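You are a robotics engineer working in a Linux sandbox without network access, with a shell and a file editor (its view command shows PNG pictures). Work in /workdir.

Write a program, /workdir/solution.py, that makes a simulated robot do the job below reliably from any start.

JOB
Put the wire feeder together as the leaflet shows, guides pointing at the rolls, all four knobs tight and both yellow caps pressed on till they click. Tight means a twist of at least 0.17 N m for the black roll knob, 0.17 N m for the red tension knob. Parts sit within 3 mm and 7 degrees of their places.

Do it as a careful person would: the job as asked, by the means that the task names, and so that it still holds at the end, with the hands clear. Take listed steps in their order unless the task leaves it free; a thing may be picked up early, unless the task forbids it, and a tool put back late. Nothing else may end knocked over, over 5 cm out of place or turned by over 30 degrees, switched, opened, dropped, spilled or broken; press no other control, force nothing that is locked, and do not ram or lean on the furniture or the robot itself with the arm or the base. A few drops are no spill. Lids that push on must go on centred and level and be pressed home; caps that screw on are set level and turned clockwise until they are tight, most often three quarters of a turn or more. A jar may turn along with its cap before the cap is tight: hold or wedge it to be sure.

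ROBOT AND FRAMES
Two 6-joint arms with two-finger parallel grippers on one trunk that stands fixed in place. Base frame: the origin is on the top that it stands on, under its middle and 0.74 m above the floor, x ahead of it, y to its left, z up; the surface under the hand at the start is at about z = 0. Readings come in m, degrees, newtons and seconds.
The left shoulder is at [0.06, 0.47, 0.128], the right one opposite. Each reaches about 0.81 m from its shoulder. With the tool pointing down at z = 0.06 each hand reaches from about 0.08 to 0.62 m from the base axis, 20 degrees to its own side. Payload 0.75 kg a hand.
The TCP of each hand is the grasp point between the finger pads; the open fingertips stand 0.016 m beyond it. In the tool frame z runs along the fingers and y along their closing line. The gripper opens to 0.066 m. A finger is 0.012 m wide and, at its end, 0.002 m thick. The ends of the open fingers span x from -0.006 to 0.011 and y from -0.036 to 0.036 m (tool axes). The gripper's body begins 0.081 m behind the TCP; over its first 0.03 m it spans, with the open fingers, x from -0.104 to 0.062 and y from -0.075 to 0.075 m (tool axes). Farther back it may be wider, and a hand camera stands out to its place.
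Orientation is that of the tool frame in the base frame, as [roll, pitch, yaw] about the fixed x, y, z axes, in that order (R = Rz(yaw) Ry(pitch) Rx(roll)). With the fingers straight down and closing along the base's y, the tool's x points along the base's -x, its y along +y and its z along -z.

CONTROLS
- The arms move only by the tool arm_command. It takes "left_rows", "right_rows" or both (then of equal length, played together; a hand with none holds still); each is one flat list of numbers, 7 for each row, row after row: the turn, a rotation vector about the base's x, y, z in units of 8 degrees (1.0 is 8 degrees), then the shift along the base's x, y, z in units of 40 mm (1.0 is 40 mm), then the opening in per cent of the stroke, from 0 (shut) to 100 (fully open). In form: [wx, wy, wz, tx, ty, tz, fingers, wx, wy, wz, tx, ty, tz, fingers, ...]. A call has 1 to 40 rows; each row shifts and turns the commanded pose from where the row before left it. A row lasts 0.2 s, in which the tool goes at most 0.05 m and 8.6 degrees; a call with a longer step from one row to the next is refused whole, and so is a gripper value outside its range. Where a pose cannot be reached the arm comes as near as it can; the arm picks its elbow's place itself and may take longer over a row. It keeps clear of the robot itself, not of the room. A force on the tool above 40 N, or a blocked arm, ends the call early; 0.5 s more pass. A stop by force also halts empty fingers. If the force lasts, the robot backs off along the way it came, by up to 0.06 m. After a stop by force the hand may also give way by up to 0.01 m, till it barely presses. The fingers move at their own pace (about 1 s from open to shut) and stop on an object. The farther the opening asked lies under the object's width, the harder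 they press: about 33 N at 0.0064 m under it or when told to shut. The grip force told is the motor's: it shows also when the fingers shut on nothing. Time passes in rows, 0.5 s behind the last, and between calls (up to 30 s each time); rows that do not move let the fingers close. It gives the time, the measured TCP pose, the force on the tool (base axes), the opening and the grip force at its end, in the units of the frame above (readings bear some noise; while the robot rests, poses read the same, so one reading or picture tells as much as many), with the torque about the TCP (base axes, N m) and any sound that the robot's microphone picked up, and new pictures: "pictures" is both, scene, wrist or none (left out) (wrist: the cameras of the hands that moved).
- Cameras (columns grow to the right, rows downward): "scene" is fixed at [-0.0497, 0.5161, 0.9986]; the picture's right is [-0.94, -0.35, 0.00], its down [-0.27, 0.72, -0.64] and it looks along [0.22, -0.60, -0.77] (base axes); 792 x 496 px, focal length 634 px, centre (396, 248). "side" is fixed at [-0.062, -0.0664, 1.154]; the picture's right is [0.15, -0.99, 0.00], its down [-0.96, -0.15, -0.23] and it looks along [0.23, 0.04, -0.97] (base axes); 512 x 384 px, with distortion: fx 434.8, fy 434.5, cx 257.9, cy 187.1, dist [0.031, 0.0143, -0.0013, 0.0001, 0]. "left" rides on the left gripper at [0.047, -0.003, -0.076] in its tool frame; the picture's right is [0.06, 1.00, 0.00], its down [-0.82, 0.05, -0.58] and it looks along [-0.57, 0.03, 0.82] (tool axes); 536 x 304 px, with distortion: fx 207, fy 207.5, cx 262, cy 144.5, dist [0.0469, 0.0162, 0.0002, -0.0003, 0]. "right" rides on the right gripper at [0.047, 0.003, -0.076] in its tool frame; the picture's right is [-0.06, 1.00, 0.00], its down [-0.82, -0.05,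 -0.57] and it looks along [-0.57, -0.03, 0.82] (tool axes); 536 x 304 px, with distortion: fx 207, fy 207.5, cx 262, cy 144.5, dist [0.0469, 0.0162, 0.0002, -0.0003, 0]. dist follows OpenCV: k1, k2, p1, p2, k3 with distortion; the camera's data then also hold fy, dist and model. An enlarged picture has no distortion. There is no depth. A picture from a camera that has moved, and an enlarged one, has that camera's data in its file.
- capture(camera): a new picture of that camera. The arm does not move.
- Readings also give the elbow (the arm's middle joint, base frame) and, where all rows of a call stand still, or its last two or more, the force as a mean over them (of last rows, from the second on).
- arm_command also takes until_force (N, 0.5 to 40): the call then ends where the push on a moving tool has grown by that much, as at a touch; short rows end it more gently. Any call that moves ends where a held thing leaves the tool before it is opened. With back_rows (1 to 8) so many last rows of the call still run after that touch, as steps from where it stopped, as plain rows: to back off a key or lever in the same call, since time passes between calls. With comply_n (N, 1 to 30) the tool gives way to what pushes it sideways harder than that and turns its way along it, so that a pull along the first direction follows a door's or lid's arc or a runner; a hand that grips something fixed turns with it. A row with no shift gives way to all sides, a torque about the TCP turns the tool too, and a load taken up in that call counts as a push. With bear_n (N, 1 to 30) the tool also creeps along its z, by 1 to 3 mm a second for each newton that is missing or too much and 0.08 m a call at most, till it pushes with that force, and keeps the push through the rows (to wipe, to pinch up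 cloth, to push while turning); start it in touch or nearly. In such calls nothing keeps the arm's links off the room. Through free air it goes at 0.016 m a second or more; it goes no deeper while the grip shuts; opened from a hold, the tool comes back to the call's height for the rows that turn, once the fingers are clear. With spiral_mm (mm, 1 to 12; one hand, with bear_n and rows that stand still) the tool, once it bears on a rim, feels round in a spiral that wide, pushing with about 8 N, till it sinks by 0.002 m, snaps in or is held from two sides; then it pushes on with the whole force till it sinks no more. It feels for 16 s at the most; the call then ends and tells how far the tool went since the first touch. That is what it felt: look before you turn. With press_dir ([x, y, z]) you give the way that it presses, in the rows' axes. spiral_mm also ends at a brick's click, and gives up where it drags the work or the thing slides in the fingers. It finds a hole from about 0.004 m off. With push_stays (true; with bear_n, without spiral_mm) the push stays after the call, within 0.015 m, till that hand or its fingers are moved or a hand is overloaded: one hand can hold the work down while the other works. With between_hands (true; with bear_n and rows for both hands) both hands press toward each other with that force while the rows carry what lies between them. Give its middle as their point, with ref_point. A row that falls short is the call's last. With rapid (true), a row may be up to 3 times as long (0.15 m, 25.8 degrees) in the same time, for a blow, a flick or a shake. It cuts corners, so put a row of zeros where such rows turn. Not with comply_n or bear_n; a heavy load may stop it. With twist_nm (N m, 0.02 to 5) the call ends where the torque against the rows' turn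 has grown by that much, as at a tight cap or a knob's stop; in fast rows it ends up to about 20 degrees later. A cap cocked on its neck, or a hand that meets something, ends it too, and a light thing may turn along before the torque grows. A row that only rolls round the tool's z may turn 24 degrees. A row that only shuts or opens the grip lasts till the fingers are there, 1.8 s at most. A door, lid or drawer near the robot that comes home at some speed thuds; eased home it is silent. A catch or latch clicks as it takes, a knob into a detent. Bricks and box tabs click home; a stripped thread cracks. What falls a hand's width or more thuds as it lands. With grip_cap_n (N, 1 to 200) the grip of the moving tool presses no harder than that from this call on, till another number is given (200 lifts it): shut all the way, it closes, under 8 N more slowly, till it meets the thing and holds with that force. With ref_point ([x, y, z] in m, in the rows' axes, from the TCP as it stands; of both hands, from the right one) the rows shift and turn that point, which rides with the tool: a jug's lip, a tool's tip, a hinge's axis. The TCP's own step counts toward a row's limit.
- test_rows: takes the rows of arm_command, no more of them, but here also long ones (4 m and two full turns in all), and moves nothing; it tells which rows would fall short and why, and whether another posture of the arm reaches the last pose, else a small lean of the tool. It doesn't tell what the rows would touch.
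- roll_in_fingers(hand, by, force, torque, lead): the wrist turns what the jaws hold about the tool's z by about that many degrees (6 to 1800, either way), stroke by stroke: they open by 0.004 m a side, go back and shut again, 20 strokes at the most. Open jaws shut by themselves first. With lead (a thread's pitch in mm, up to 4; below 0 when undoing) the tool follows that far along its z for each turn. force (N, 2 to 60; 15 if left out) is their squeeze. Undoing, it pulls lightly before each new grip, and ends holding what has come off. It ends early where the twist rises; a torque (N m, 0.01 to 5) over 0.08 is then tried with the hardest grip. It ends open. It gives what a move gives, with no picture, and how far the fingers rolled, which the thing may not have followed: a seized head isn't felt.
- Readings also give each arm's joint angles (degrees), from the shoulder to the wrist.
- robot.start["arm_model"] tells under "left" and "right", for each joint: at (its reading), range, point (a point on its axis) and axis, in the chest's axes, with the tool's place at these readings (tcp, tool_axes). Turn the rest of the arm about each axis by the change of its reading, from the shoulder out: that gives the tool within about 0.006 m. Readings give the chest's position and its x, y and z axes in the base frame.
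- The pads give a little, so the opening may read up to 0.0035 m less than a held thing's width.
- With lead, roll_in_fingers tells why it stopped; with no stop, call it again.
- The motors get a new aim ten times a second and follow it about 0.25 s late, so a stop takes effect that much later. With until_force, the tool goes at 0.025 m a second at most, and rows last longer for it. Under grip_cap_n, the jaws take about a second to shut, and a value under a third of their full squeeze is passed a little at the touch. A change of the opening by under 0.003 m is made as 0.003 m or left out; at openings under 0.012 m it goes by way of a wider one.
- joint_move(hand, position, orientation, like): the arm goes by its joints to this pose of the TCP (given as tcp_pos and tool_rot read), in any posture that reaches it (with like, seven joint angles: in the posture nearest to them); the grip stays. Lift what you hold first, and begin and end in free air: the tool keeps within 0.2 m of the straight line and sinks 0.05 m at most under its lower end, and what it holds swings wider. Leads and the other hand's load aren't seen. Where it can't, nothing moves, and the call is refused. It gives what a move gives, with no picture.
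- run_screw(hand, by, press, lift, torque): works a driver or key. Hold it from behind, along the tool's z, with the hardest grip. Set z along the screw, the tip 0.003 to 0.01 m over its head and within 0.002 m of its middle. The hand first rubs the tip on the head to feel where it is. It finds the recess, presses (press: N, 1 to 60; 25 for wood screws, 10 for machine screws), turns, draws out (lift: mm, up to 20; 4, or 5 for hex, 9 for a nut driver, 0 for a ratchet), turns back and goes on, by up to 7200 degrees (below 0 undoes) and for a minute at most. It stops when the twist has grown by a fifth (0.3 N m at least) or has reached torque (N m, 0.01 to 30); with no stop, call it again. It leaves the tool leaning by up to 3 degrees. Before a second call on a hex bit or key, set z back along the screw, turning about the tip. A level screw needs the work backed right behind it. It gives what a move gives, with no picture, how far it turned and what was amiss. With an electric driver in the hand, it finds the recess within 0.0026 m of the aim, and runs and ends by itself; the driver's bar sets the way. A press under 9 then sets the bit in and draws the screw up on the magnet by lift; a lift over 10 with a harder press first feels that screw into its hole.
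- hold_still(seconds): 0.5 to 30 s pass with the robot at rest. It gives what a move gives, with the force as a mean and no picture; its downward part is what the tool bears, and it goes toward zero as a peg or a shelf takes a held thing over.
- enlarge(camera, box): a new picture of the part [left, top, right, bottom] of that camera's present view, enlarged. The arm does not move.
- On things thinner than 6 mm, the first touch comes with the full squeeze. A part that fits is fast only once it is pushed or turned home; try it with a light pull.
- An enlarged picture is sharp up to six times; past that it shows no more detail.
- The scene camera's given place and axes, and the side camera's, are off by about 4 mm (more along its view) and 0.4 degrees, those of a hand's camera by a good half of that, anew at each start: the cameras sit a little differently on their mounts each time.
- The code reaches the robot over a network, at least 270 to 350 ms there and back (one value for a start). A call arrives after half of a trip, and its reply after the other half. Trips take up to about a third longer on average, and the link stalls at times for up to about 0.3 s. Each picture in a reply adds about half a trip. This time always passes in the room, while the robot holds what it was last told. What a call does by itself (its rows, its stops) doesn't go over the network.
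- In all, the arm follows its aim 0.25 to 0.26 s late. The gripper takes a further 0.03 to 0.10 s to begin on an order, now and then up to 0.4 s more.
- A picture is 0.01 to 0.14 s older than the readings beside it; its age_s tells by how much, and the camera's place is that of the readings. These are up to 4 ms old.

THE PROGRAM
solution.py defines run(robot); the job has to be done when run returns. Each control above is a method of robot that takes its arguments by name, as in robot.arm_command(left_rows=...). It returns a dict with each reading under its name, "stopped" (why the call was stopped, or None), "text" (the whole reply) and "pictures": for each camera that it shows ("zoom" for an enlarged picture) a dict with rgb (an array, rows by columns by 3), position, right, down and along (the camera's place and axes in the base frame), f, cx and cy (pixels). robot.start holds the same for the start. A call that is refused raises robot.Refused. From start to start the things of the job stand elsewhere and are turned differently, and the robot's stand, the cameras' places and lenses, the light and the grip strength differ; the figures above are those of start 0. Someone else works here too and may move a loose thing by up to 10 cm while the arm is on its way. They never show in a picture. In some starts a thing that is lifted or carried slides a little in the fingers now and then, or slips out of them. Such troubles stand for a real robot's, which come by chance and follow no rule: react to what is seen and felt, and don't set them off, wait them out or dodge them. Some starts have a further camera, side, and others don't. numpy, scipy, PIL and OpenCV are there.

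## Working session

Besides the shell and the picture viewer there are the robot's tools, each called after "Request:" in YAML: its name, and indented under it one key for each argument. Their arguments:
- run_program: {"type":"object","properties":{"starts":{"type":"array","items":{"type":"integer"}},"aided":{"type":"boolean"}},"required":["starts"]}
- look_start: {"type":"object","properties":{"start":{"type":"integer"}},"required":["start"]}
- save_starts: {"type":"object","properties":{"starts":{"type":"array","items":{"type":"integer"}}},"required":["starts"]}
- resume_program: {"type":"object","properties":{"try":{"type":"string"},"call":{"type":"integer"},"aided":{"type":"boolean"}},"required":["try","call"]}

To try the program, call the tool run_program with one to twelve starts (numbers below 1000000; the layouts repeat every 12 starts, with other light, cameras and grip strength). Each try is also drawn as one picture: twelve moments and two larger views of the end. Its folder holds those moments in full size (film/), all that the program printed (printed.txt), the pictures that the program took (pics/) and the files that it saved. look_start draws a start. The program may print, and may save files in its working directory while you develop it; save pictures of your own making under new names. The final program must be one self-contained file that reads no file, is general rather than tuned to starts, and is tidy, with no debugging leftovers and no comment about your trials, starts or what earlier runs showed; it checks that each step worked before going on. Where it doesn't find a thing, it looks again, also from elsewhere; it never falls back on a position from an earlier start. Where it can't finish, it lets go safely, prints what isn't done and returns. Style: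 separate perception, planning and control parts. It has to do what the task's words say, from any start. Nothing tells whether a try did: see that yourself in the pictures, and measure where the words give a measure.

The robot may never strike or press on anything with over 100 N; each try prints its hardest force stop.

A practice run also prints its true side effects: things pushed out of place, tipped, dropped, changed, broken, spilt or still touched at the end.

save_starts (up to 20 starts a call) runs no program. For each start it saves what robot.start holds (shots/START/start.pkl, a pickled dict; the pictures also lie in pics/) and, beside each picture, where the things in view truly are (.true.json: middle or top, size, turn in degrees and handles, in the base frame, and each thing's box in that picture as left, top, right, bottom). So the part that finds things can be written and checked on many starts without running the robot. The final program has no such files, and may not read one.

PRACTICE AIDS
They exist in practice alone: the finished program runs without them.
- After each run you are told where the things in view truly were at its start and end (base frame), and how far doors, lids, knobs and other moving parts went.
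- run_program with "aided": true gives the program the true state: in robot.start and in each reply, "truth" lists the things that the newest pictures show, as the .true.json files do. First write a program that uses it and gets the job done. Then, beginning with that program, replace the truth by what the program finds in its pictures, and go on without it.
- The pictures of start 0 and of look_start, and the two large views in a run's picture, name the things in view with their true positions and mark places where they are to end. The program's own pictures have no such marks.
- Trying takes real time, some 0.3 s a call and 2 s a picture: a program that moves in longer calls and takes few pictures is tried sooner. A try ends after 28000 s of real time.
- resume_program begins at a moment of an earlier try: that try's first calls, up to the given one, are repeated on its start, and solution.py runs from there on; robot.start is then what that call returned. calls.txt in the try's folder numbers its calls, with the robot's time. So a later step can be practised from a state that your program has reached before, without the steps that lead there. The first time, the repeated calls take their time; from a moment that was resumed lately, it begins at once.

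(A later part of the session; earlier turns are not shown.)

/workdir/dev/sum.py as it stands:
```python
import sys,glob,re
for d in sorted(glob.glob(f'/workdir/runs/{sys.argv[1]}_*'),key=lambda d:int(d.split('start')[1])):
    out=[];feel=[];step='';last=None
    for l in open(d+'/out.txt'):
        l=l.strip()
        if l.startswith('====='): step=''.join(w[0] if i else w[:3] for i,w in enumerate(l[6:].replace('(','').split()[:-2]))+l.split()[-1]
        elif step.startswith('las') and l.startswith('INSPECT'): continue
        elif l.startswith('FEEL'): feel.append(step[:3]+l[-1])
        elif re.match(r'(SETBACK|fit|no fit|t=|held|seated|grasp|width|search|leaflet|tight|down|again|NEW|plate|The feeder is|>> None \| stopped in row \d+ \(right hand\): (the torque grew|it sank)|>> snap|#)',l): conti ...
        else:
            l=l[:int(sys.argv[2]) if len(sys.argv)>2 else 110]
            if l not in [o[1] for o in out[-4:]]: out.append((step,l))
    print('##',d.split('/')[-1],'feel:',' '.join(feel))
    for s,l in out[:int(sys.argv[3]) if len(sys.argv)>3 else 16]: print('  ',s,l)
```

Request:
run_program:
  starts: [113,154,155,156,157,158,159,160,162,163,164,165]
  aided: true

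```text
start 113: the program ran to its end; ended at 1321 s after 683 calls; force stops 0; side effects: none; picture: runs/034_start113/film.png
truly, at the start (base frame, m): blue wire guide middle [0.186, -0.079, 0.015], turned -115.0 degrees; white wire guide middle [0.128, -0.081, 0.015], turned 116.0 degrees; brass wire guide middle [0.389, -0.079, 0.015], turned -95.0 degrees; drive roll middle [0.14, 0.123, 0.007], turned 25.0 degrees; pressure arm middle [0.22, -0.383, 0.012], turned -163.0 degrees; drive roll middle [0.365, 0.003, 0.007], turned -96.0 degrees; pressure arm middle [0.027, -0.278, 0.012], turned -105.0 degrees; black roll knob middle [0.305, 0.014, 0.009], turned -78.0 degrees; red tension knob middle [0.203, -0.483, 0.016], turned 169.0 degrees; yellow pivot cap middle [0.357, -0.34, 0.008], turned -30.0 degrees; black roll knob middle [0.421, 0.102, 0.009], turned 3.0 degrees; red tension knob middle [0.253, -0.479, 0.016], turned 18.0 degrees; yellow pivot cap middle [0.312, -0.335, 0.008], turned -179.0 degrees; brass retaining cap middle [0.31, 0.49, 0.016], turned -90.0 degrees; leaflet middle [0.559, 0.34, 0.133], turned -90.0 degrees; copper nozzle middle [0.22, 0.49, 0.023], turned -90.0 degrees
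truly, at the end (base frame, m): blue wire guide middle [0.27, -0.08, 0.042], turned -90.0 degrees; white wire guide middle [0.27, -0.17, 0.042], turned 90.0 degrees; brass wire guide middle [0.27, -0.262, 0.042], turned 90.0 degrees; drive roll middle [0.25, -0.125, 0.048], turned 179.0 degrees; pressure arm middle [0.3, -0.125, 0.047], turned -91.0 degrees; drive roll middle [0.25, -0.215, 0.048], turned 0.0 degrees; pressure arm middle [0.3, -0.215, 0.047], turned -90.0 degrees; black roll knob middle [0.25, -0.125, 0.064], turned -148.0 degrees; red tension knob middle [0.316, -0.241, 0.069], turned -158.0 degrees; yellow pivot cap middle [0.316, -0.189, 0.061], turned 0.0 degrees; black roll knob middle [0.25, -0.215, 0.064], turned -101.0 degrees; red tension knob middle [0.316, -0.099, 0.069], turned 40.0 degrees; yellow pivot cap middle [0.316, -0.151, 0.061], turned -163.0 degrees; brass retaining cap middle [0.31, 0.49, 0.016], turned -90.0 degrees; copper nozzle middle [0.22, 0.49, 0.023], turned -90.0 degrees; new electrode middle [0.335, 0.25, 0.022], turned -90.0 degrees
real time 1383 cpu 85 calls 684

start 154: the program ran to its end; ended at 1165 s after 572 calls; force stops 0; side effects: none; picture: runs/034_start154/film.png
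truly, at the start (base frame, m): blue wire guide middle [0.306, 0.015, 0.015], turned -107.0 degrees; white wire guide middle [0.241, 0.036, 0.015], turned -85.0 degrees; brass wire guide middle [0.444, -0.04, 0.015], turned -50.0 degrees; drive roll middle [0.1, -0.017, 0.007], turned 23.0 degrees; pressure arm middle [0.178, -0.267, 0.012], turned 94.0 degrees; drive roll middle [0.11, 0.055, 0.007], turned 72.0 degrees; pressure arm middle [0.535, -0.404, 0.012], turned 133.0 degrees; black roll knob middle [0.386, -0.042, 0.009], turned -148.0 degrees; red tension knob middle [0.199, -0.427, 0.016], turned -81.0 degrees; yellow pivot cap middle [0.359, -0.35, 0.008], turned -85.0 degrees; black roll knob middle [0.473, 0.028, 0.009], turned -63.0 degrees; red tension knob middle [0.35, -0.418, 0.016], turned 137.0 degrees; yellow pivot cap middle [0.421, -0.391, 0.008], turned 19.0 degrees; brass retaining cap middle [0.31, 0.49, 0.016], turned -90.0 degrees; leaflet middle [0.559, 0.34, 0.133], turned -90.0 degrees; new electrode middle [0.335, 0.25, 0.022], turned -90.0 degrees
truly, at the end (base frame, m): blue wire guide middle [0.27, -0.08, 0.042], turned -90.0 degrees; white wire guide middle [0.27, -0.17, 0.042], turned -90.0 degrees; brass wire guide middle [0.27, -0.261, 0.042], turned 90.0 degrees; drive roll middle [0.25, -0.215, 0.048], turned -91.0 degrees; pressure arm middle [0.3, -0.125, 0.047], turned -90.0 degrees; drive roll middle [0.25, -0.125, 0.048], turned 0.0 degrees; pressure arm middle [0.3, -0.215, 0.047], turned -90.0 degrees; black roll knob middle [0.25, -0.125, 0.064], turned 137.0 degrees; red tension knob middle [0.316, -0.241, 0.069], turned -99.0 degrees; yellow pivot cap middle [0.316, -0.151, 0.061], turned -68.0 degrees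; black roll knob middle [0.25, -0.215, 0.064], turned -140.0 degrees; red tension knob middle [0.316, -0.099, 0.069], turned 108.0 degrees; yellow pivot cap middle [0.316, -0.189, 0.061], turned 55.0 degrees; brass retaining cap middle [0.31, 0.49, 0.016], turned -90.0 degrees; new electrode middle [0.335, 0.25, 0.022], turned -90.0 degrees; leaflet middle [0.559, 0.34, 0.133], turned -90.0 degrees
real time 1320 cpu 73 calls 573

start 155: the program ran to its end; ended at 1110 s after 563 calls; force stops 0; side effects: none; picture: runs/034_start155/film.png
truly, at the start (base frame, m): blue wire guide middle [0.127, 0.114, 0.015], turned 32.0 degrees; white wire guide middle [0.324, -0.017, 0.015], turned -129.0 degrees; brass wire guide middle [0.291, 0.051, 0.015], turned -115.0 degrees; drive roll middle [0.135, -0.014, 0.007], turned -123.0 degrees; pressure arm middle [0.159, -0.126, 0.012], turned -163.0 degrees; drive roll middle [0.24, 0.123, 0.007], turned -112.0 degrees; pressure arm middle [0.11, -0.344, 0.012], turned -71.0 degrees; black roll knob middle [0.424, -0.144, 0.009], turned 161.0 degrees; red tension knob middle [0.15, -0.237, 0.016], turned -164.0 degrees; yellow pivot cap middle [0.381, -0.339, 0.008], turned 122.0 degrees; black roll knob middle [0.311, 0.112, 0.009], turned -95.0 degrees; red tension knob middle [0.214, -0.42, 0.016], turned 122.0 degrees; yellow pivot cap middle [0.301, -0.439, 0.008], turned -50.0 degrees; brass retaining cap middle [0.31, 0.49, 0.016], turned -90.0 degrees; leaflet middle [0.559, 0.34, 0.133], turned -90.0 degrees; copper nozzle middle [0.22, 0.49, 0.023], turned -90.0 degrees
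truly, at the end (base frame, m): blue wire guide middle [0.27, -0.08, 0.042], turned -90.0 degrees; white wire guide middle [0.27, -0.17, 0.042], turned -90.0 degrees; brass wire guide middle [0.27, -0.261, 0.042], turned 90.0 degrees; drive roll middle [0.25, -0.125, 0.048], turned 179.0 degrees; pressure arm middle [0.299, -0.215, 0.047], turned -90.0 degrees; drive roll middle [0.25, -0.215, 0.048], turned 90.0 degrees; pressure arm middle [0.3, -0.125, 0.047], turned -90.0 degrees; black roll knob middle [0.25, -0.125, 0.064], turned 105.0 degrees; red tension knob middle [0.316, -0.099, 0.069], turned 166.0 degrees; yellow pivot cap middle [0.316, -0.189, 0.061], turned 154.0 degrees; black roll knob middle [0.25, -0.215, 0.064], turned -140.0 degrees; red tension knob middle [0.316, -0.241, 0.069], turned 108.0 degrees; yellow pivot cap middle [0.316, -0.151, 0.061], turned -4.0 degrees; brass retaining cap middle [0.31, 0.49, 0.016], turned -90.0 degrees; copper nozzle middle [0.22, 0.49, 0.023], turned -90.0 degrees; new electrode middle [0.335, 0.25, 0.022], turned -90.0 degrees
real time 1248 cpu 68 calls 564

start 156: the program ran to its end; ended at 1120 s after 568 calls; force stops 0; side effects: none; picture: runs/034_start156/film.png
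truly, at the start (base frame, m): blue wire guide middle [0.105, -0.026, 0.015], turned 4.0 degrees; white wire guide middle [0.278, -0.018, 0.015], turned -138.0 degrees; brass wire guide middle [0.373, -0.097, 0.015], turned -128.0 degrees; drive roll middle [0.108, 0.111, 0.007], turned -129.0 degrees; pressure arm middle [0.25, -0.394, 0.012], turned -123.0 degrees; drive roll middle [0.276, 0.113, 0.007], turned 174.0 degrees; pressure arm middle [0.111, -0.181, 0.012], turned -45.0 degrees; black roll knob middle [0.4, -0.007, 0.009], turned -164.0 degrees; red tension knob middle [0.169, -0.375, 0.016], turned -176.0 degrees; yellow pivot cap middle [0.257, -0.491, 0.008], turned -100.0 degrees; black roll knob middle [0.296, 0.062, 0.009], turned -92.0 degrees; red tension knob middle [0.34, -0.372, 0.016], turned -142.0 degrees; yellow pivot cap middle [0.396, -0.406, 0.008], turned -100.0 degrees; leaflet middle [0.559, 0.34, 0.133], turned -90.0 degrees; new electrode middle [0.335, 0.25, 0.022], turned -90.0 degrees; burnt electrode middle [0.335, 0.2, 0.022], turned -90.0 degrees
truly, at the end (base frame, m): blue wire guide middle [0.27, -0.08, 0.042], turned -89.0 degrees; white wire guide middle [0.27, -0.17, 0.042], turned -90.0 degrees; brass wire guide middle [0.27, -0.262, 0.042], turned 90.0 degrees; drive roll middle [0.25, -0.125, 0.048], turned -179.0 degrees; pressure arm middle [0.3, -0.216, 0.047], turned -90.0 degrees; drive roll middle [0.25, -0.215, 0.048], turned 179.0 degrees; pressure arm middle [0.3, -0.124, 0.047], turned -90.0 degrees; black roll knob middle [0.25, -0.215, 0.064], turned 171.0 degrees; red tension knob middle [0.316, -0.241, 0.069], turned 116.0 degrees; yellow pivot cap middle [0.316, -0.151, 0.061], turned -55.0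 degrees; black roll knob middle [0.25, -0.125, 0.064], turned -107.0 degrees; red tension knob middle [0.316, -0.099, 0.069], turned 148.0 degrees; yellow pivot cap middle [0.316, -0.189, 0.061], turned -56.0 degrees; new electrode middle [0.335, 0.25, 0.022], turned -90.0 degrees; leaflet middle [0.559, 0.34, 0.133], turned -90.0 degrees; scrap tray middle [0.23, 0.22, 0.013], turned -90.0 degrees
real time 1203 cpu 60 calls 569

start 157: the program ran to its end; ended at 1187 s after 564 calls; force stops 0; side effects: none; picture: runs/034_start157/film.png
truly, at the start (base frame, m): blue wire guide middle [0.08, -0.061, 0.015], turned 1.0 degrees; white wire guide middle [0.309, 0.022, 0.015], turned -101.0 degrees; brass wire guide middle [0.347, 0.017, 0.015], turned -88.0 degrees; drive roll middle [0.157, -0.013, 0.007], turned -99.0 degrees; pressure arm middle [0.132, -0.308, 0.012], turned -6.0 degrees; drive roll middle [0.239, 0.11, 0.007], turned 79.0 degrees; pressure arm middle [0.438, -0.312, 0.012], turned 144.0 degrees; black roll knob middle [0.388, -0.065, 0.009], turned 113.0 degrees; red tension knob middle [0.034, -0.335, 0.016], turned -101.0 degrees; yellow pivot cap middle [0.323, -0.344, 0.008], turned 55.0 degrees; black roll knob middle [0.461, -0.014, 0.009], turned 34.0 degrees; red tension knob middle [0.198, -0.469, 0.016], turned -54.0 degrees; yellow pivot cap middle [0.314, -0.46, 0.008], turned 92.0 degrees; leaflet middle [0.559, 0.34, 0.133], turned -90.0 degrees; brass retaining cap middle [0.31, 0.49, 0.016], turned -90.0 degrees; copper nozzle middle [0.22, 0.49, 0.023], turned -90.0 degrees
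truly, at the end (base frame, m): blue wire guide middle [0.27, -0.08, 0.042], turned -90.0 degrees; white wire guide middle [0.27, -0.17, 0.042], turned -90.0 degrees; brass wire guide middle [0.27, -0.262, 0.042], turned 90.0 degrees; drive roll middle [0.25, -0.125, 0.048], turned 180.0 degrees; pressure arm middle [0.299, -0.215, 0.047], turned -90.0 degrees; drive roll middle [0.25, -0.215, 0.048], turned 90.0 degrees; pressure arm middle [0.299, -0.125, 0.047], turned -90.0 degrees; black roll knob middle [0.25, -0.125, 0.064], turned 83.0 degrees; red tension knob middle [0.316, -0.241, 0.069], turned -173.0 degrees; yellow pivot cap middle [0.316, -0.189, 0.061], turned 56.0 degrees; black roll knob middle [0.25, -0.215, 0.064], turned -11.0 degrees; red tension knob middle [0.316, -0.099, 0.069], turned -25.0 degrees; yellow pivot cap middle [0.316, -0.151, 0.061], turned 138.0 degrees; brass retaining cap middle [0.31, 0.49, 0.016], turned -90.0 degrees; copper nozzle middle [0.22, 0.49, 0.023], turned -90.0 degrees; new electrode middle [0.335, 0.25, 0.022], turned -90.0 degrees
real time 1335 cpu 73 calls 565

start 158: the program ran to its end; ended at 1129 s after 576 calls; force stops 0; side effects: none; picture: runs/034_start158/film.png
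truly, at the start (base frame, m): blue wire guide middle [0.284, 0.108, 0.015], turned 100.0 degrees; white wire guide middle [0.202, -0.001, 0.015], turned -63.0 degrees; brass wire guide middle [0.42, -0.095, 0.015], turned 76.0 degrees; drive roll middle [0.202, 0.096, 0.007], turned 178.0 degrees; pressure arm middle [0.135, -0.327, 0.012], turned 43.0 degrees; drive roll middle [0.387, 0.076, 0.007], turned -79.0 degrees; pressure arm middle [0.417, -0.344, 0.012], turned 123.0 degrees; black roll knob middle [0.381, 0.004, 0.009], turned -60.0 degrees; red tension knob middle [0.27, -0.353, 0.016], turned 16.0 degrees; yellow pivot cap middle [0.333, -0.423, 0.008], turned 135.0 degrees; black roll knob middle [0.416, 0.18, 0.009], turned -51.0 degrees; red tension knob middle [0.247, -0.423, 0.016], turned -77.0 degrees; yellow pivot cap middle [0.45, -0.428, 0.008], turned 27.0 degrees; brass retaining cap middle [0.31, 0.49, 0.016], turned -90.0 degrees; copper nozzle middle [0.22, 0.49, 0.023], turned -90.0 degrees; leaflet middle [0.559, 0.34, 0.133], turned -90.0 degrees
truly, at the end (base frame, m): blue wire guide middle [0.27, -0.08, 0.042], turned -89.0 degrees; white wire guide middle [0.27, -0.17, 0.042], turned -90.0 degrees; brass wire guide middle [0.27, -0.261, 0.042], turned 90.0 degrees; drive roll middle [0.25, -0.125, 0.048], turned -180.0 degrees; pressure arm middle [0.299, -0.216, 0.047], turned -90.0 degrees; drive roll middle [0.25, -0.215, 0.048], turned 89.0 degrees; pressure arm middle [0.299, -0.125, 0.047], turned -90.0 degrees; black roll knob middle [0.25, -0.125, 0.064], turned -99.0 degrees; red tension knob middle [0.316, -0.099, 0.069], turned -44.0 degrees; yellow pivot cap middle [0.316, -0.189, 0.061], turned 178.0 degrees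; black roll knob middle [0.25, -0.215, 0.064], turned 133.0 degrees; red tension knob middle [0.316, -0.241, 0.069], turned -76.0 degrees; yellow pivot cap middle [0.316, -0.151, 0.061], turned 71.0 degrees; brass retaining cap middle [0.31, 0.49, 0.016], turned -90.0 degrees; copper nozzle middle [0.22, 0.49, 0.023], turned -90.0 degrees; new electrode middle [0.335, 0.25, 0.022], turned -90.0 degrees
real time 1282 cpu 68 calls 577

start 159: the program ran to its end; ended at 2587 s after 1126 calls; force stops 0; side effects: none; picture: runs/034_start159/film.png
truly, at the start (base frame, m): blue wire guide middle [0.15, -0.065, 0.015], turned 15.0 degrees; white wire guide middle [0.251, 0.048, 0.015], turned -100.0 degrees; brass wire guide middle [0.369, 0.003, 0.015], turned -121.0 degrees; drive roll middle [0.102, 0.084, 0.007], turned 4.0 degrees; pressure arm middle [0.245, -0.41, 0.012], turned -176.0 degrees; drive roll middle [0.194, 0.096, 0.007], turned 62.0 degrees; pressure arm middle [0.438, -0.095, 0.012], turned 12.0 degrees; black roll knob middle [0.329, 0.067, 0.009], turned -37.0 degrees; red tension knob middle [0.089, -0.243, 0.016], turned 154.0 degrees; yellow pivot cap middle [0.483, -0.301, 0.008], turned -74.0 degrees; black roll knob middle [0.447, 0.082, 0.009], turned 11.0 degrees; red tension knob middle [0.432, -0.286, 0.016], turned 38.0 degrees; yellow pivot cap middle [0.34, -0.334, 0.008], turned 131.0 degrees; brass retaining cap middle [0.31, 0.49, 0.016], turned -90.0 degrees; copper nozzle middle [0.22, 0.49, 0.023], turned -90.0 degrees; leaflet middle [0.559, 0.34, 0.133], turned -90.0 degrees
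truly, at the end (base frame, m): blue wire guide middle [0.27, -0.08, 0.042], turned -90.0 degrees; white wire guide middle [0.27, -0.17, 0.042], turned -90.0 degrees; brass wire guide middle [0.27, -0.261, 0.042], turned 90.0 degrees; drive roll middle [0.25, -0.125, 0.048], turned -92.0 degrees; pressure arm middle [0.299, -0.125, 0.047], turned -91.0 degrees; drive roll middle [0.25, -0.215, 0.048], turned -1.0 degrees; pressure arm middle [0.3, -0.215, 0.047], turned -90.0 degrees; black roll knob middle [0.25, -0.125, 0.064], turned -66.0 degrees; red tension knob middle [0.316, -0.099, 0.069], turned 92.0 degrees; yellow pivot cap middle [0.316, -0.151, 0.061], turned -58.0 degrees; black roll knob middle [0.25, -0.215, 0.064], turned -136.0 degrees; red tension knob middle [0.316, -0.241, 0.069], turned -4.0 degrees; yellow pivot cap middle [0.316, -0.189, 0.061], turned 163.0 degrees; brass retaining cap middle [0.31, 0.49, 0.016], turned -90.0 degrees; copper nozzle middle [0.22, 0.49, 0.023], turned -90.0 degrees; new electrode middle [0.335, 0.25, 0.022], turned -90.0 degrees
real time 2818 cpu 494 calls 1127

start 160: the program ran to its end; ended at 1238 s after 593 calls; force stops 0; side effects: none; picture: runs/034_start160/film.png
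truly, at the start (base frame, m): blue wire guide middle [0.092, -0.038, 0.015], turned 65.0 degrees; white wire guide middle [0.396, -0.024, 0.015], turned 110.0 degrees; brass wire guide middle [0.457, -0.005, 0.015], turned -6.0 degrees; drive roll middle [0.105, 0.111, 0.007], turned -126.0 degrees; pressure arm middle [0.179, -0.205, 0.012], turned 72.0 degrees; drive roll middle [0.26, 0.113, 0.007], turned -126.0 degrees; pressure arm middle [0.435, -0.273, 0.012], turned -35.0 degrees; black roll knob middle [0.352, 0.09, 0.009], turned 19.0 degrees; red tension knob middle [0.22, -0.337, 0.016], turned -89.0 degrees; yellow pivot cap middle [0.242, -0.438, 0.008], turned -114.0 degrees; black roll knob middle [0.283, 0.045, 0.009], turned -26.0 degrees; red tension knob middle [0.381, -0.455, 0.016], turned 71.0 degrees; yellow pivot cap middle [0.29, -0.411, 0.008], turned 81.0 degrees; brass retaining cap middle [0.31, 0.49, 0.016], turned -90.0 degrees; leaflet middle [0.559, 0.34, 0.133], turned -90.0 degrees; copper nozzle middle [0.22, 0.49, 0.023], turned -90.0 degrees
truly, at the end (base frame, m): blue wire guide middle [0.27, -0.08, 0.042], turned -89.0 degrees; white wire guide middle [0.27, -0.17, 0.042], turned 90.0 degrees; brass wire guide middle [0.27, -0.262, 0.042], turned 90.0 degrees; drive roll middle [0.25, -0.125, 0.048], turned 180.0 degrees; pressure arm middle [0.299, -0.125, 0.047], turned -90.0 degrees; drive roll middle [0.25, -0.215, 0.048], turned -90.0 degrees; pressure arm middle [0.3, -0.215, 0.047], turned -90.0 degrees; black roll knob middle [0.25, -0.215, 0.064], turned -25.0 degrees; red tension knob middle [0.316, -0.241, 0.069], turned -86.0 degrees; yellow pivot cap middle [0.316, -0.189, 0.061], turned -69.0 degrees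; black roll knob middle [0.25, -0.125, 0.064], turned -38.0 degrees; red tension knob middle [0.316, -0.099, 0.069], turned 29.0 degrees; yellow pivot cap middle [0.316, -0.151, 0.061], turned 110.0 degrees; brass retaining cap middle [0.31, 0.49, 0.016], turned -90.0 degrees; copper nozzle middle [0.22, 0.49, 0.023], turned -90.0 degrees; new electrode middle [0.335, 0.25, 0.022], turned -90.0 degrees
real time 1297 cpu 72 calls 594

start 162: the program ran to its end; ended at 1295 s after 671 calls; force stops 0; side effects: none; picture: runs/034_start162/film.png
truly, at the start (base frame, m): blue wire guide middle [0.097, 0.046, 0.015], turned -63.0 degrees; white wire guide middle [0.302, -0.039, 0.015], turned -152.0 degrees; brass wire guide middle [0.403, -0.025, 0.015], turned -63.0 degrees; drive roll middle [0.216, 0.126, 0.007], turned -82.0 degrees; pressure arm middle [0.125, -0.235, 0.012], turned 173.0 degrees; drive roll middle [0.281, 0.125, 0.007], turned -60.0 degrees; pressure arm middle [0.023, -0.323, 0.012], turned -37.0 degrees; black roll knob middle [0.326, 0.022, 0.009], turned -124.0 degrees; red tension knob middle [0.369, -0.368, 0.016], turned -34.0 degrees; yellow pivot cap middle [0.253, -0.483, 0.008], turned 53.0 degrees; black roll knob middle [0.394, 0.118, 0.009], turned -75.0 degrees; red tension knob middle [0.268, -0.426, 0.016], turned -30.0 degrees; yellow pivot cap middle [0.295, -0.376, 0.008], turned -135.0 degrees; brass retaining cap middle [0.31, 0.49, 0.016], turned -90.0 degrees; copper nozzle middle [0.22, 0.49, 0.023], turned -90.0 degrees; leaflet middle [0.559, 0.34, 0.133], turned -90.0 degrees
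truly, at the end (base frame, m): blue wire guide middle [0.27, -0.08, 0.042], turned -89.0 degrees; white wire guide middle [0.27, -0.17, 0.042], turned -90.0 degrees; brass wire guide middle [0.27, -0.261, 0.042], turned 90.0 degrees; drive roll middle [0.25, -0.125, 0.048], turned -92.0 degrees; pressure arm middle [0.299, -0.124, 0.047], turned -91.0 degrees; drive roll middle [0.25, -0.215, 0.048], turned 0.0 degrees; pressure arm middle [0.299, -0.216, 0.047], turned -90.0 degrees; black roll knob middle [0.25, -0.125, 0.064], turned 114.0 degrees; red tension knob middle [0.316, -0.099, 0.069], turned -73.0 degrees; yellow pivot cap middle [0.316, -0.189, 0.061], turned 115.0 degrees; black roll knob middle [0.25, -0.215, 0.064], turned 3.0 degrees; red tension knob middle [0.316, -0.241, 0.069], turned -23.0 degrees; yellow pivot cap middle [0.316, -0.151, 0.061], turned -102.0 degrees; brass retaining cap middle [0.31, 0.49, 0.016], turned -90.0 degrees; copper nozzle middle [0.22, 0.49, 0.023], turned -90.0 degrees; new electrode middle [0.335, 0.25, 0.022], turned -90.0 degrees
real time 1370 cpu 87 calls 672

start 163: the program ran to its end; ended at 1177 s after 592 calls; force stops 0; side effects: none; picture: runs/034_start163/film.png
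truly, at the start (base frame, m): blue wire guide middle [0.11, -0.17, 0.015], turned -16.0 degrees; white wire guide middle [0.206, -0.093, 0.015], turned 85.0 degrees; brass wire guide middle [0.281, -0.048, 0.015], turned -14.0 degrees; drive roll middle [0.115, 0.083, 0.007], turned -19.0 degrees; pressure arm middle [0.253, -0.394, 0.012], turned -172.0 degrees; drive roll middle [0.273, 0.008, 0.007], turned 59.0 degrees; pressure arm middle [0.137, -0.251, 0.012], turned -27.0 degrees; black roll knob middle [0.368, -0.037, 0.009], turned -77.0 degrees; red tension knob middle [-0.002, -0.324, 0.016], turned 28.0 degrees; yellow pivot cap middle [0.266, -0.523, 0.008], turned -109.0 degrees; black roll knob middle [0.387, 0.076, 0.009], turned 20.0 degrees; red tension knob middle [0.368, -0.529, 0.016], turned 37.0 degrees; yellow pivot cap middle [0.379, -0.38, 0.008], turned 164.0 degrees; brass retaining cap middle [0.31, 0.44, 0.016], turned -90.0 degrees; leaflet middle [0.559, 0.29, 0.133], turned -90.0 degrees; copper nozzle middle [0.22, 0.44, 0.023], turned -90.0 degrees
truly, at the end (base frame, m): blue wire guide middle [0.27, -0.13, 0.042], turned -90.0 degrees; white wire guide middle [0.27, -0.22, 0.042], turned 90.0 degrees; brass wire guide middle [0.27, -0.312, 0.042], turned 90.0 degrees; drive roll middle [0.25, -0.265, 0.048], turned 0.0 degrees; pressure arm middle [0.299, -0.265, 0.047], turned -90.0 degrees; drive roll middle [0.25, -0.175, 0.048], turned -2.0 degrees; pressure arm middle [0.3, -0.175, 0.047], turned -90.0 degrees; black roll knob middle [0.25, -0.175, 0.064], turned -148.0 degrees; red tension knob middle [0.316, -0.291, 0.069], turned -73.0 degrees; yellow pivot cap middle [0.316, -0.201, 0.061], turned -49.0 degrees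; black roll knob middle [0.25, -0.265, 0.064], turned 145.0 degrees; red tension knob middle [0.316, -0.149, 0.069], turned 3.0 degrees; yellow pivot cap middle [0.316, -0.239, 0.061], turned 180.0 degrees; brass retaining cap middle [0.31, 0.44, 0.016], turned -90.0 degrees; copper nozzle middle [0.22, 0.44, 0.023], turned -90.0 degrees; leaflet middle [0.559, 0.29, 0.133], turned -90.0 degrees
real time 1286 cpu 81 calls 593

start 164: the program ran to its end; ended at 1239 s after 606 calls; force stops 0; side effects: none; picture: runs/034_start164/film.png
truly, at the start (base frame, m): blue wire guide middle [0.191, -0.056, 0.015], turned 88.0 degrees; white wire guide middle [0.252, -0.014, 0.015], turned 139.0 degrees; brass wire guide middle [0.315, 0.071, 0.015], turned 80.0 degrees; drive roll middle [0.204, 0.073, 0.007], turned -92.0 degrees; pressure arm middle [0.171, -0.146, 0.012], turned 77.0 degrees; drive roll middle [0.374, 0.094, 0.007], turned 25.0 degrees; pressure arm middle [0.208, -0.371, 0.012], turned -102.0 degrees; black roll knob middle [0.378, -0.092, 0.009], turned -113.0 degrees; red tension knob middle [0.279, -0.379, 0.016], turned -138.0 degrees; yellow pivot cap middle [0.274, -0.481, 0.008], turned 123.0 degrees; black roll knob middle [0.475, 0.087, 0.009], turned 18.0 degrees; red tension knob middle [0.362, -0.336, 0.016], turned 109.0 degrees; yellow pivot cap middle [0.34, -0.467, 0.008], turned 100.0 degrees; brass retaining cap middle [0.31, 0.49, 0.016], turned -90.0 degrees; leaflet middle [0.559, 0.34, 0.133], turned -90.0 degrees; copper nozzle middle [0.22, 0.49, 0.023], turned -90.0 degrees
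truly, at the end (base frame, m): blue wire guide middle [0.27, -0.08, 0.042], turned -90.0 degrees; white wire guide middle [0.27, -0.17, 0.042], turned 90.0 degrees; brass wire guide middle [0.27, -0.262, 0.042], turned 90.0 degrees; drive roll middle [0.25, -0.125, 0.048], turned -90.0 degrees; pressure arm middle [0.3, -0.125, 0.047], turned -90.0 degrees; drive roll middle [0.25, -0.215, 0.048], turned -1.0 degrees; pressure arm middle [0.3, -0.215, 0.047], turned -90.0 degrees; black roll knob middle [0.25, -0.125, 0.064], turned -115.0 degrees; red tension knob middle [0.316, -0.099, 0.069], turned -155.0 degrees; yellow pivot cap middle [0.316, -0.189, 0.061], turned 168.0 degrees; black roll knob middle [0.25, -0.215, 0.064], turned -38.0 degrees; red tension knob middle [0.316, -0.241, 0.069], turned 49.0 degrees; yellow pivot cap middle [0.316, -0.151, 0.061], turned 146.0 degrees; brass retaining cap middle [0.31, 0.49, 0.016], turned -90.0 degrees; copper nozzle middle [0.22, 0.49, 0.023], turned -90.0 degrees; new electrode middle [0.335, 0.25, 0.022], turned -90.0 degrees
real time 1331 cpu 103 calls 607

start 165: the program ran to its end; ended at 1181 s after 604 calls; force stops 0; side effects: none; picture: runs/034_start165/film.png
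truly, at the start (base frame, m): blue wire guide middle [0.249, 0.011, 0.015], turned -110.0 degrees; white wire guide middle [0.293, 0.014, 0.015], turned -101.0 degrees; brass wire guide middle [0.188, -0.064, 0.015], turned -66.0 degrees; drive roll middle [0.19, 0.063, 0.007], turned -82.0 degrees; pressure arm middle [0.428, -0.368, 0.012], turned 90.0 degrees; drive roll middle [0.257, 0.112, 0.007], turned -146.0 degrees; pressure arm middle [0.257, -0.381, 0.012], turned -144.0 degrees; black roll knob middle [0.386, 0.152, 0.009], turned 177.0 degrees; red tension knob middle [0.161, -0.364, 0.016], turned -155.0 degrees; yellow pivot cap middle [0.265, -0.474, 0.008], turned -111.0 degrees; black roll knob middle [0.374, 0.003, 0.009], turned -109.0 degrees; red tension knob middle [0.354, -0.431, 0.016], turned -121.0 degrees; yellow pivot cap middle [0.429, -0.465, 0.008], turned -143.0 degrees; brass retaining cap middle [0.31, 0.49, 0.016], turned -90.0 degrees; copper nozzle middle [0.22, 0.49, 0.023], turned -90.0 degrees; leaflet middle [0.559, 0.34, 0.133], turned -90.0 degrees
truly, at the end (base frame, m): blue wire guide middle [0.27, -0.08, 0.042], turned -90.0 degrees; white wire guide middle [0.27, -0.17, 0.042], turned -90.0 degrees; brass wire guide middle [0.27, -0.261, 0.042], turned 89.0 degrees; drive roll middle [0.25, -0.125, 0.048], turned -90.0 degrees; pressure arm middle [0.3, -0.124, 0.047], turned -91.0 degrees; drive roll middle [0.25, -0.215, 0.048], turned 0.0 degrees; pressure arm middle [0.299, -0.215, 0.047], turned -90.0 degrees; black roll knob middle [0.25, -0.215, 0.064], turned 31.0 degrees; red tension knob middle [0.316, -0.241, 0.069], turned 177.0 degrees; yellow pivot cap middle [0.316, -0.151, 0.061], turned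 -66.0 degrees; black roll knob middle [0.25, -0.125, 0.064], turned -141.0 degrees; red tension knob middle [0.316, -0.099, 0.069], turned -161.0 degrees; yellow pivot cap middle [0.316, -0.189, 0.061], turned -98.0 degrees; brass retaining cap middle [0.31, 0.49, 0.016], turned -90.0 degrees; copper nozzle middle [0.22, 0.49, 0.023], turned -90.0 degrees; new electrode middle [0.335, 0.25, 0.022], turned -90.0 degrees
real time 1295 cpu 74 calls 605
```

```bash
cd /workdir && python3 dev/sum.py 034 140 30 2>&1 | head -150
```

```text
## 034_start113 feel: 
   blugis19 set down at [  75. -171.    0.] 0.0
   bragos72 set down at [ 118.7 -157.8    0. ] 0.0
   driris107 set down at [ 135.  -145.    -0.3] 0.0
   blarkis162 FORGET pressure arm [209.8 199.9  11.5]
   blarkis162 not tight [0.11, 0.21, 0.25, 0.22, 0.15, 0.23, 0.2, 0.29, 0.26, 0.19, 0.21, 0.13, 0.1, 0.2, 0.23, 0.26, 0.21, 0.19, 0.25, 0.22]
   blarkis162 not tight [0.1, 0.07, 0.15, 0.22, 0.27, 0.2, 0.22, 0.24, 0.25, 0.26, 0.18, 0.15, 0.12, 0.15, 0.22, 0.2, 0.17, 0.14, 0.21, 0.28]
   blarkos320 set down at [ 105. -160.    0.] 0.0
## 034_start154 feel: 
   bragos59 set down at [ 132.8 -143.7    0. ] 0.0
   blarkos218 set down at [ 105. -160.    0.] 0.0
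   yelcis355 FORGET yellow cap [ 419.5 -383.7    8. ]
   yelcis355 GONE
## 034_start155 feel: 
   blarkis109 FORGET black roll knob [ 419.3 -136.6    9. ]
   blarkis109 GONE
   blarkis109 not tight [0.1, 0.11, 0.1, 0.09]
   blarkos217 set down at [180.  20.   0.] 0.0
## 034_start156 feel: blu0
   whigm36 ASIDE [0. 9. 0.]
## 034_start157 feel: bra0 pre0
   blarkos205 FORGET black roll knob [455.1  -9.1   9. ]
   blarkos205 GONE
   blarkos205 set down at [ 120. -160.    0.] 0.0
## 034_start158 feel: 
   driros94 set down at [ 120.  -175.    -0.3] 0.0
   blarkos217 set down at [195.  20.   0.] 0.0
## 034_start159 feel: bra0 bra0
   bragos58 INSPECT brass guide (outlet side)
   bragos58 UNSEAT brass guide (outlet side) (np.float64(0.7331071936835846), 0.6249818421606455)
   bragos106 >> None | stopped in row 5 (right hand): the held thing left the tool; the commanded pose is now the measured one
   bragos106 brass guide (outlet side): the part has slipped out of the fingers
   bragos117 UNSEAT brass guide (outlet side) None
   bragos117 FORGET brass guide [ 268.6 -259.3   50. ]
   bragos117 GONE
   bragos117 HELP None call 189
   bragos117 FORGET yellow cap [ 316.6 -285.1   43. ]
   bragos117 FORGET brass guide [ 272.5 -262.9   50. ]
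   bragos117 OUSTS [('yellow cap', array([ 272.2, -273.2,   43. ]))] brass guide
   bragos117 FORGET brass guide [ 267.9 -250.1   50. ]
   bragos117 GONE
   bragos117 OUSTS [('yellow cap', array([ 274.5, -273.9,   43. ]))] brass guide
   bragos117 brass guide (outlet side): the part does not stay where it was seen
   bragos117 OUSTS [('brass guide', array([ 269.9, -244.3,   50. ]))] yellow cap
   bragos117 OUSTS [('yellow cap', array([ 274.2, -273.6,   43. ]))] brass guide
   bragos117 FORGET brass guide [ 272.5 -258.    50. ]
   bragos117 GONE
   bragos117 OUSTS [('yellow cap', array([ 272.7, -273.1,   43. ]))] brass guide
   bragos117 brass guide (outlet side): the part does not stay where it was seen
   bragos117 OUSTS [('brass guide', array([ 271.7, -245.6,   50. ]))] yellow cap
   bragos117 OUSTS [('yellow cap', array([ 273. , -272.8,   43. ]))] brass guide
   bragos117 FORGET brass guide [ 268.1 -246.8   50. ]
   bragos117 GONE
   bragos117 brass guide (outlet side): the part does not stay where it was seen
   bragos117 brass guide (outlet side): no such part was found where the hand can take it
   bragos117 brass guide (outlet side): brass guide (outlet side) went wrong too often
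   bragos364 HELP None call 424
   bragos364 FORGET black roll knob [261.9 -37.    9. ]
## 034_start160 feel: blu0 dri0 pre0
   bragos61 set down at [  73.7 -192.2    0. ] 0.0
   blarkos222 set down at [195.  20.   0.] 0.0
   redtkos481 red tension knob (outlet side): a move was refused: row 1 steps farther than a row can; nothing moved
   redtkos507 INSPECT red tension knob (outlet side)
## 034_start162 feel: dri0
   blugis17 set down at [ -17.  -186.6    0. ] 0.0
   whigm52 ASIDE [4.5 7.8 0. ]
   whigm52 set down at [   0. -190.    0.] 0.0
   driros126 set down at [  15.  -190.    -0.3] 0.0
   blarkis162 not tight [0.21, 0.17, 0.12, 0.07, 0.02]
   blarkos278 set down at [180.  20.   0.] 0.0
   preaos402 set down at [  -6.6 -250.4    0. ] 0.0
   redtkis474 not tight [0.26, 0.22, 0.16, 0.12, 0.07, 0.07]
## 034_start163 feel: 
    FORGET white guide [ 163.6 -244.4   14.9]
   whigm37 ASIDE [-9.  0.  0.]
   whigm37 set down at [ 135. -130.    0.] 0.0
   blarkos223 set down at [270. -10.   0.] 0.0
   redtkos490 set down at [ -15. -265.    0.] 0.0
## 034_start164 feel: blu0
   blugis19 set down at [  47.  -208.4    0. ] 0.0
   whigm56 ASIDE [0. 9. 0.]
   driros112 set down at [195.   20.   -0.3] 0.0
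   blarkos231 NO GRASP [470.1  93.9   9. ] 0.0 13.354064264021291
   blarkos231 HELP [0.5 0.1 0. ] call 231
   blarkos231 ROUTE TIGHT [-2, -2, -8, -13, -9, -4, -1]
   blarkos231 set down at [195.  20.   0.] 0.0
## 034_start165 feel: 
   bragos55 set down at [ 118.7 -157.8    0. ] 0.0
   driros108 set down at [ 135.  -205.    -0.3] 0.0
   blarkis144 INSPECT black roll knob (inlet side)
   blarkos233 set down at [180.  20.   0.] 0.0
   preaos358 FORGET pressure arm [ 258.4 -370.9   11.5]
   preaos358 GONE
```

```bash
cd /workdir && ls; ls dev src tmp | head -120; wc -l src/*; cat dev/sum.py; ls -d */ ; ls runs 2>/dev/null | tail
```

```text
__pycache__
dev
mont.py
pics
runs
shots
solution.py
src
start0
tmp
dev:
aid.py
armerr0.py
armerr1.py
build.py
c1.py
c2.py
c3.py
c4.py
cmdtrack.py
colplot.py
colstat.py
data.py
drop.py
drop2.py
e1.py
e14.py
e15.py
e16.py
e17.py
e18.py
e19.py
e2.py
e3.py
e4.py
e5.py
e6.py
ed.py
exp.py
feeder.py
fing.py
fing2.py
fric.py
hv.py
jumps.py
lag.py
lag2.py
lag3.py
layouts.py
lever1.py
lk.py
logwrap.py
map.py
mine.py
mk.py
mover.py
offline.py
parts0.py
plan_test.py
plate0.py
plate1.py
plate2.py
rd.py
replay.py
s1.py
s10.py
s2.py
s3.py
s4.py
s5.py
s6.py
s7.py
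s8.py
s9.py
scan1.py
scan2.py
seat1.py
seat2.py
seatstat.py
seg.py
shapecal.py
short.py
show.py
slide.py
slide2.py
spoil.py
spot1.py
spot2.py
spot3.py
stub.py
sum.py
t1.py
t10.py
t11.py
t12.py
t13.py
t14.py
t15.py
t16.py
t17.py
t18.py
t19.py
t2.py
t20.py
t21.py
t22.py
t23.py
t3.py
t4.py
t5.py
t6.py
t7.py
t8.py
t9.py
track.py
util.py
vv.py
world.py

src:
00_head.py
10_geometry.py
20_shapes.py
25_hand.py
30_fit.py
35_colour.py
38_spot.py
40_calibration.py
45_bench.py
50_kinematics.py
    25 src/00_head.py
   232 src/10_geometry.py
   156 src/20_shapes.py
    42 src/25_hand.py
   223 src/30_fit.py
   100 src/35_colour.py
   158 src/38_spot.py
    93 src/40_calibration.py
   172 src/45_bench.py
    73 src/50_kinematics.py
   261 src/55_planner.py
   107 src/60_arm.py
   318 src/65_handling.py
   267 src/70_job.py
  2227 total
import sys,glob,re
for d in sorted(glob.glob(f'/workdir/runs/{sys.argv[1]}_*'),key=lambda d:int(d.split('start')[1])):
    out=[];feel=[];step='';last=None
    for l in open(d+'/out.txt'):
        l=l.strip()
        if l.startswith('====='): step=''.join(w[0] if i else w[:3] for i,w in enumerate(l[6:].replace('(','').split()[:-2]))+l.split()[-1]
        elif step.startswith('las') and l.startswith('INSPECT'): continue
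        elif l.startswith('FEEL'): feel.append(step[:3]+l[-1])
        elif re.match(r'(SETBACK|fit|no fit|t=|held|seated|grasp|width|search|leaflet|tight|down|again|NEW|plate|The feeder is|>> None \| stopped in row \d+ \(right hand\): (the torque grew|it sank)|>> snap|#)',l): continue
        else:
            l=l[:int(sys.argv[2]) if len(sys.argv)>2 else 110]
            if l not in [o[1] for o in out[-4:]]: out.append((step,l))
    print('##',d.split('/')[-1],'feel:',' '.join(feel))
    for s,l in out[:int(sys.argv[3]) if len(sys.argv)>3 else 16]: print('  ',s,l)
__pycache__/
dev/
pics/
runs/
shots/
src/
start0/
tmp/
034_start155
034_start156
034_start157
034_start158
034_start159
034_start160
034_start162
034_start163
034_start164
034_start165
```

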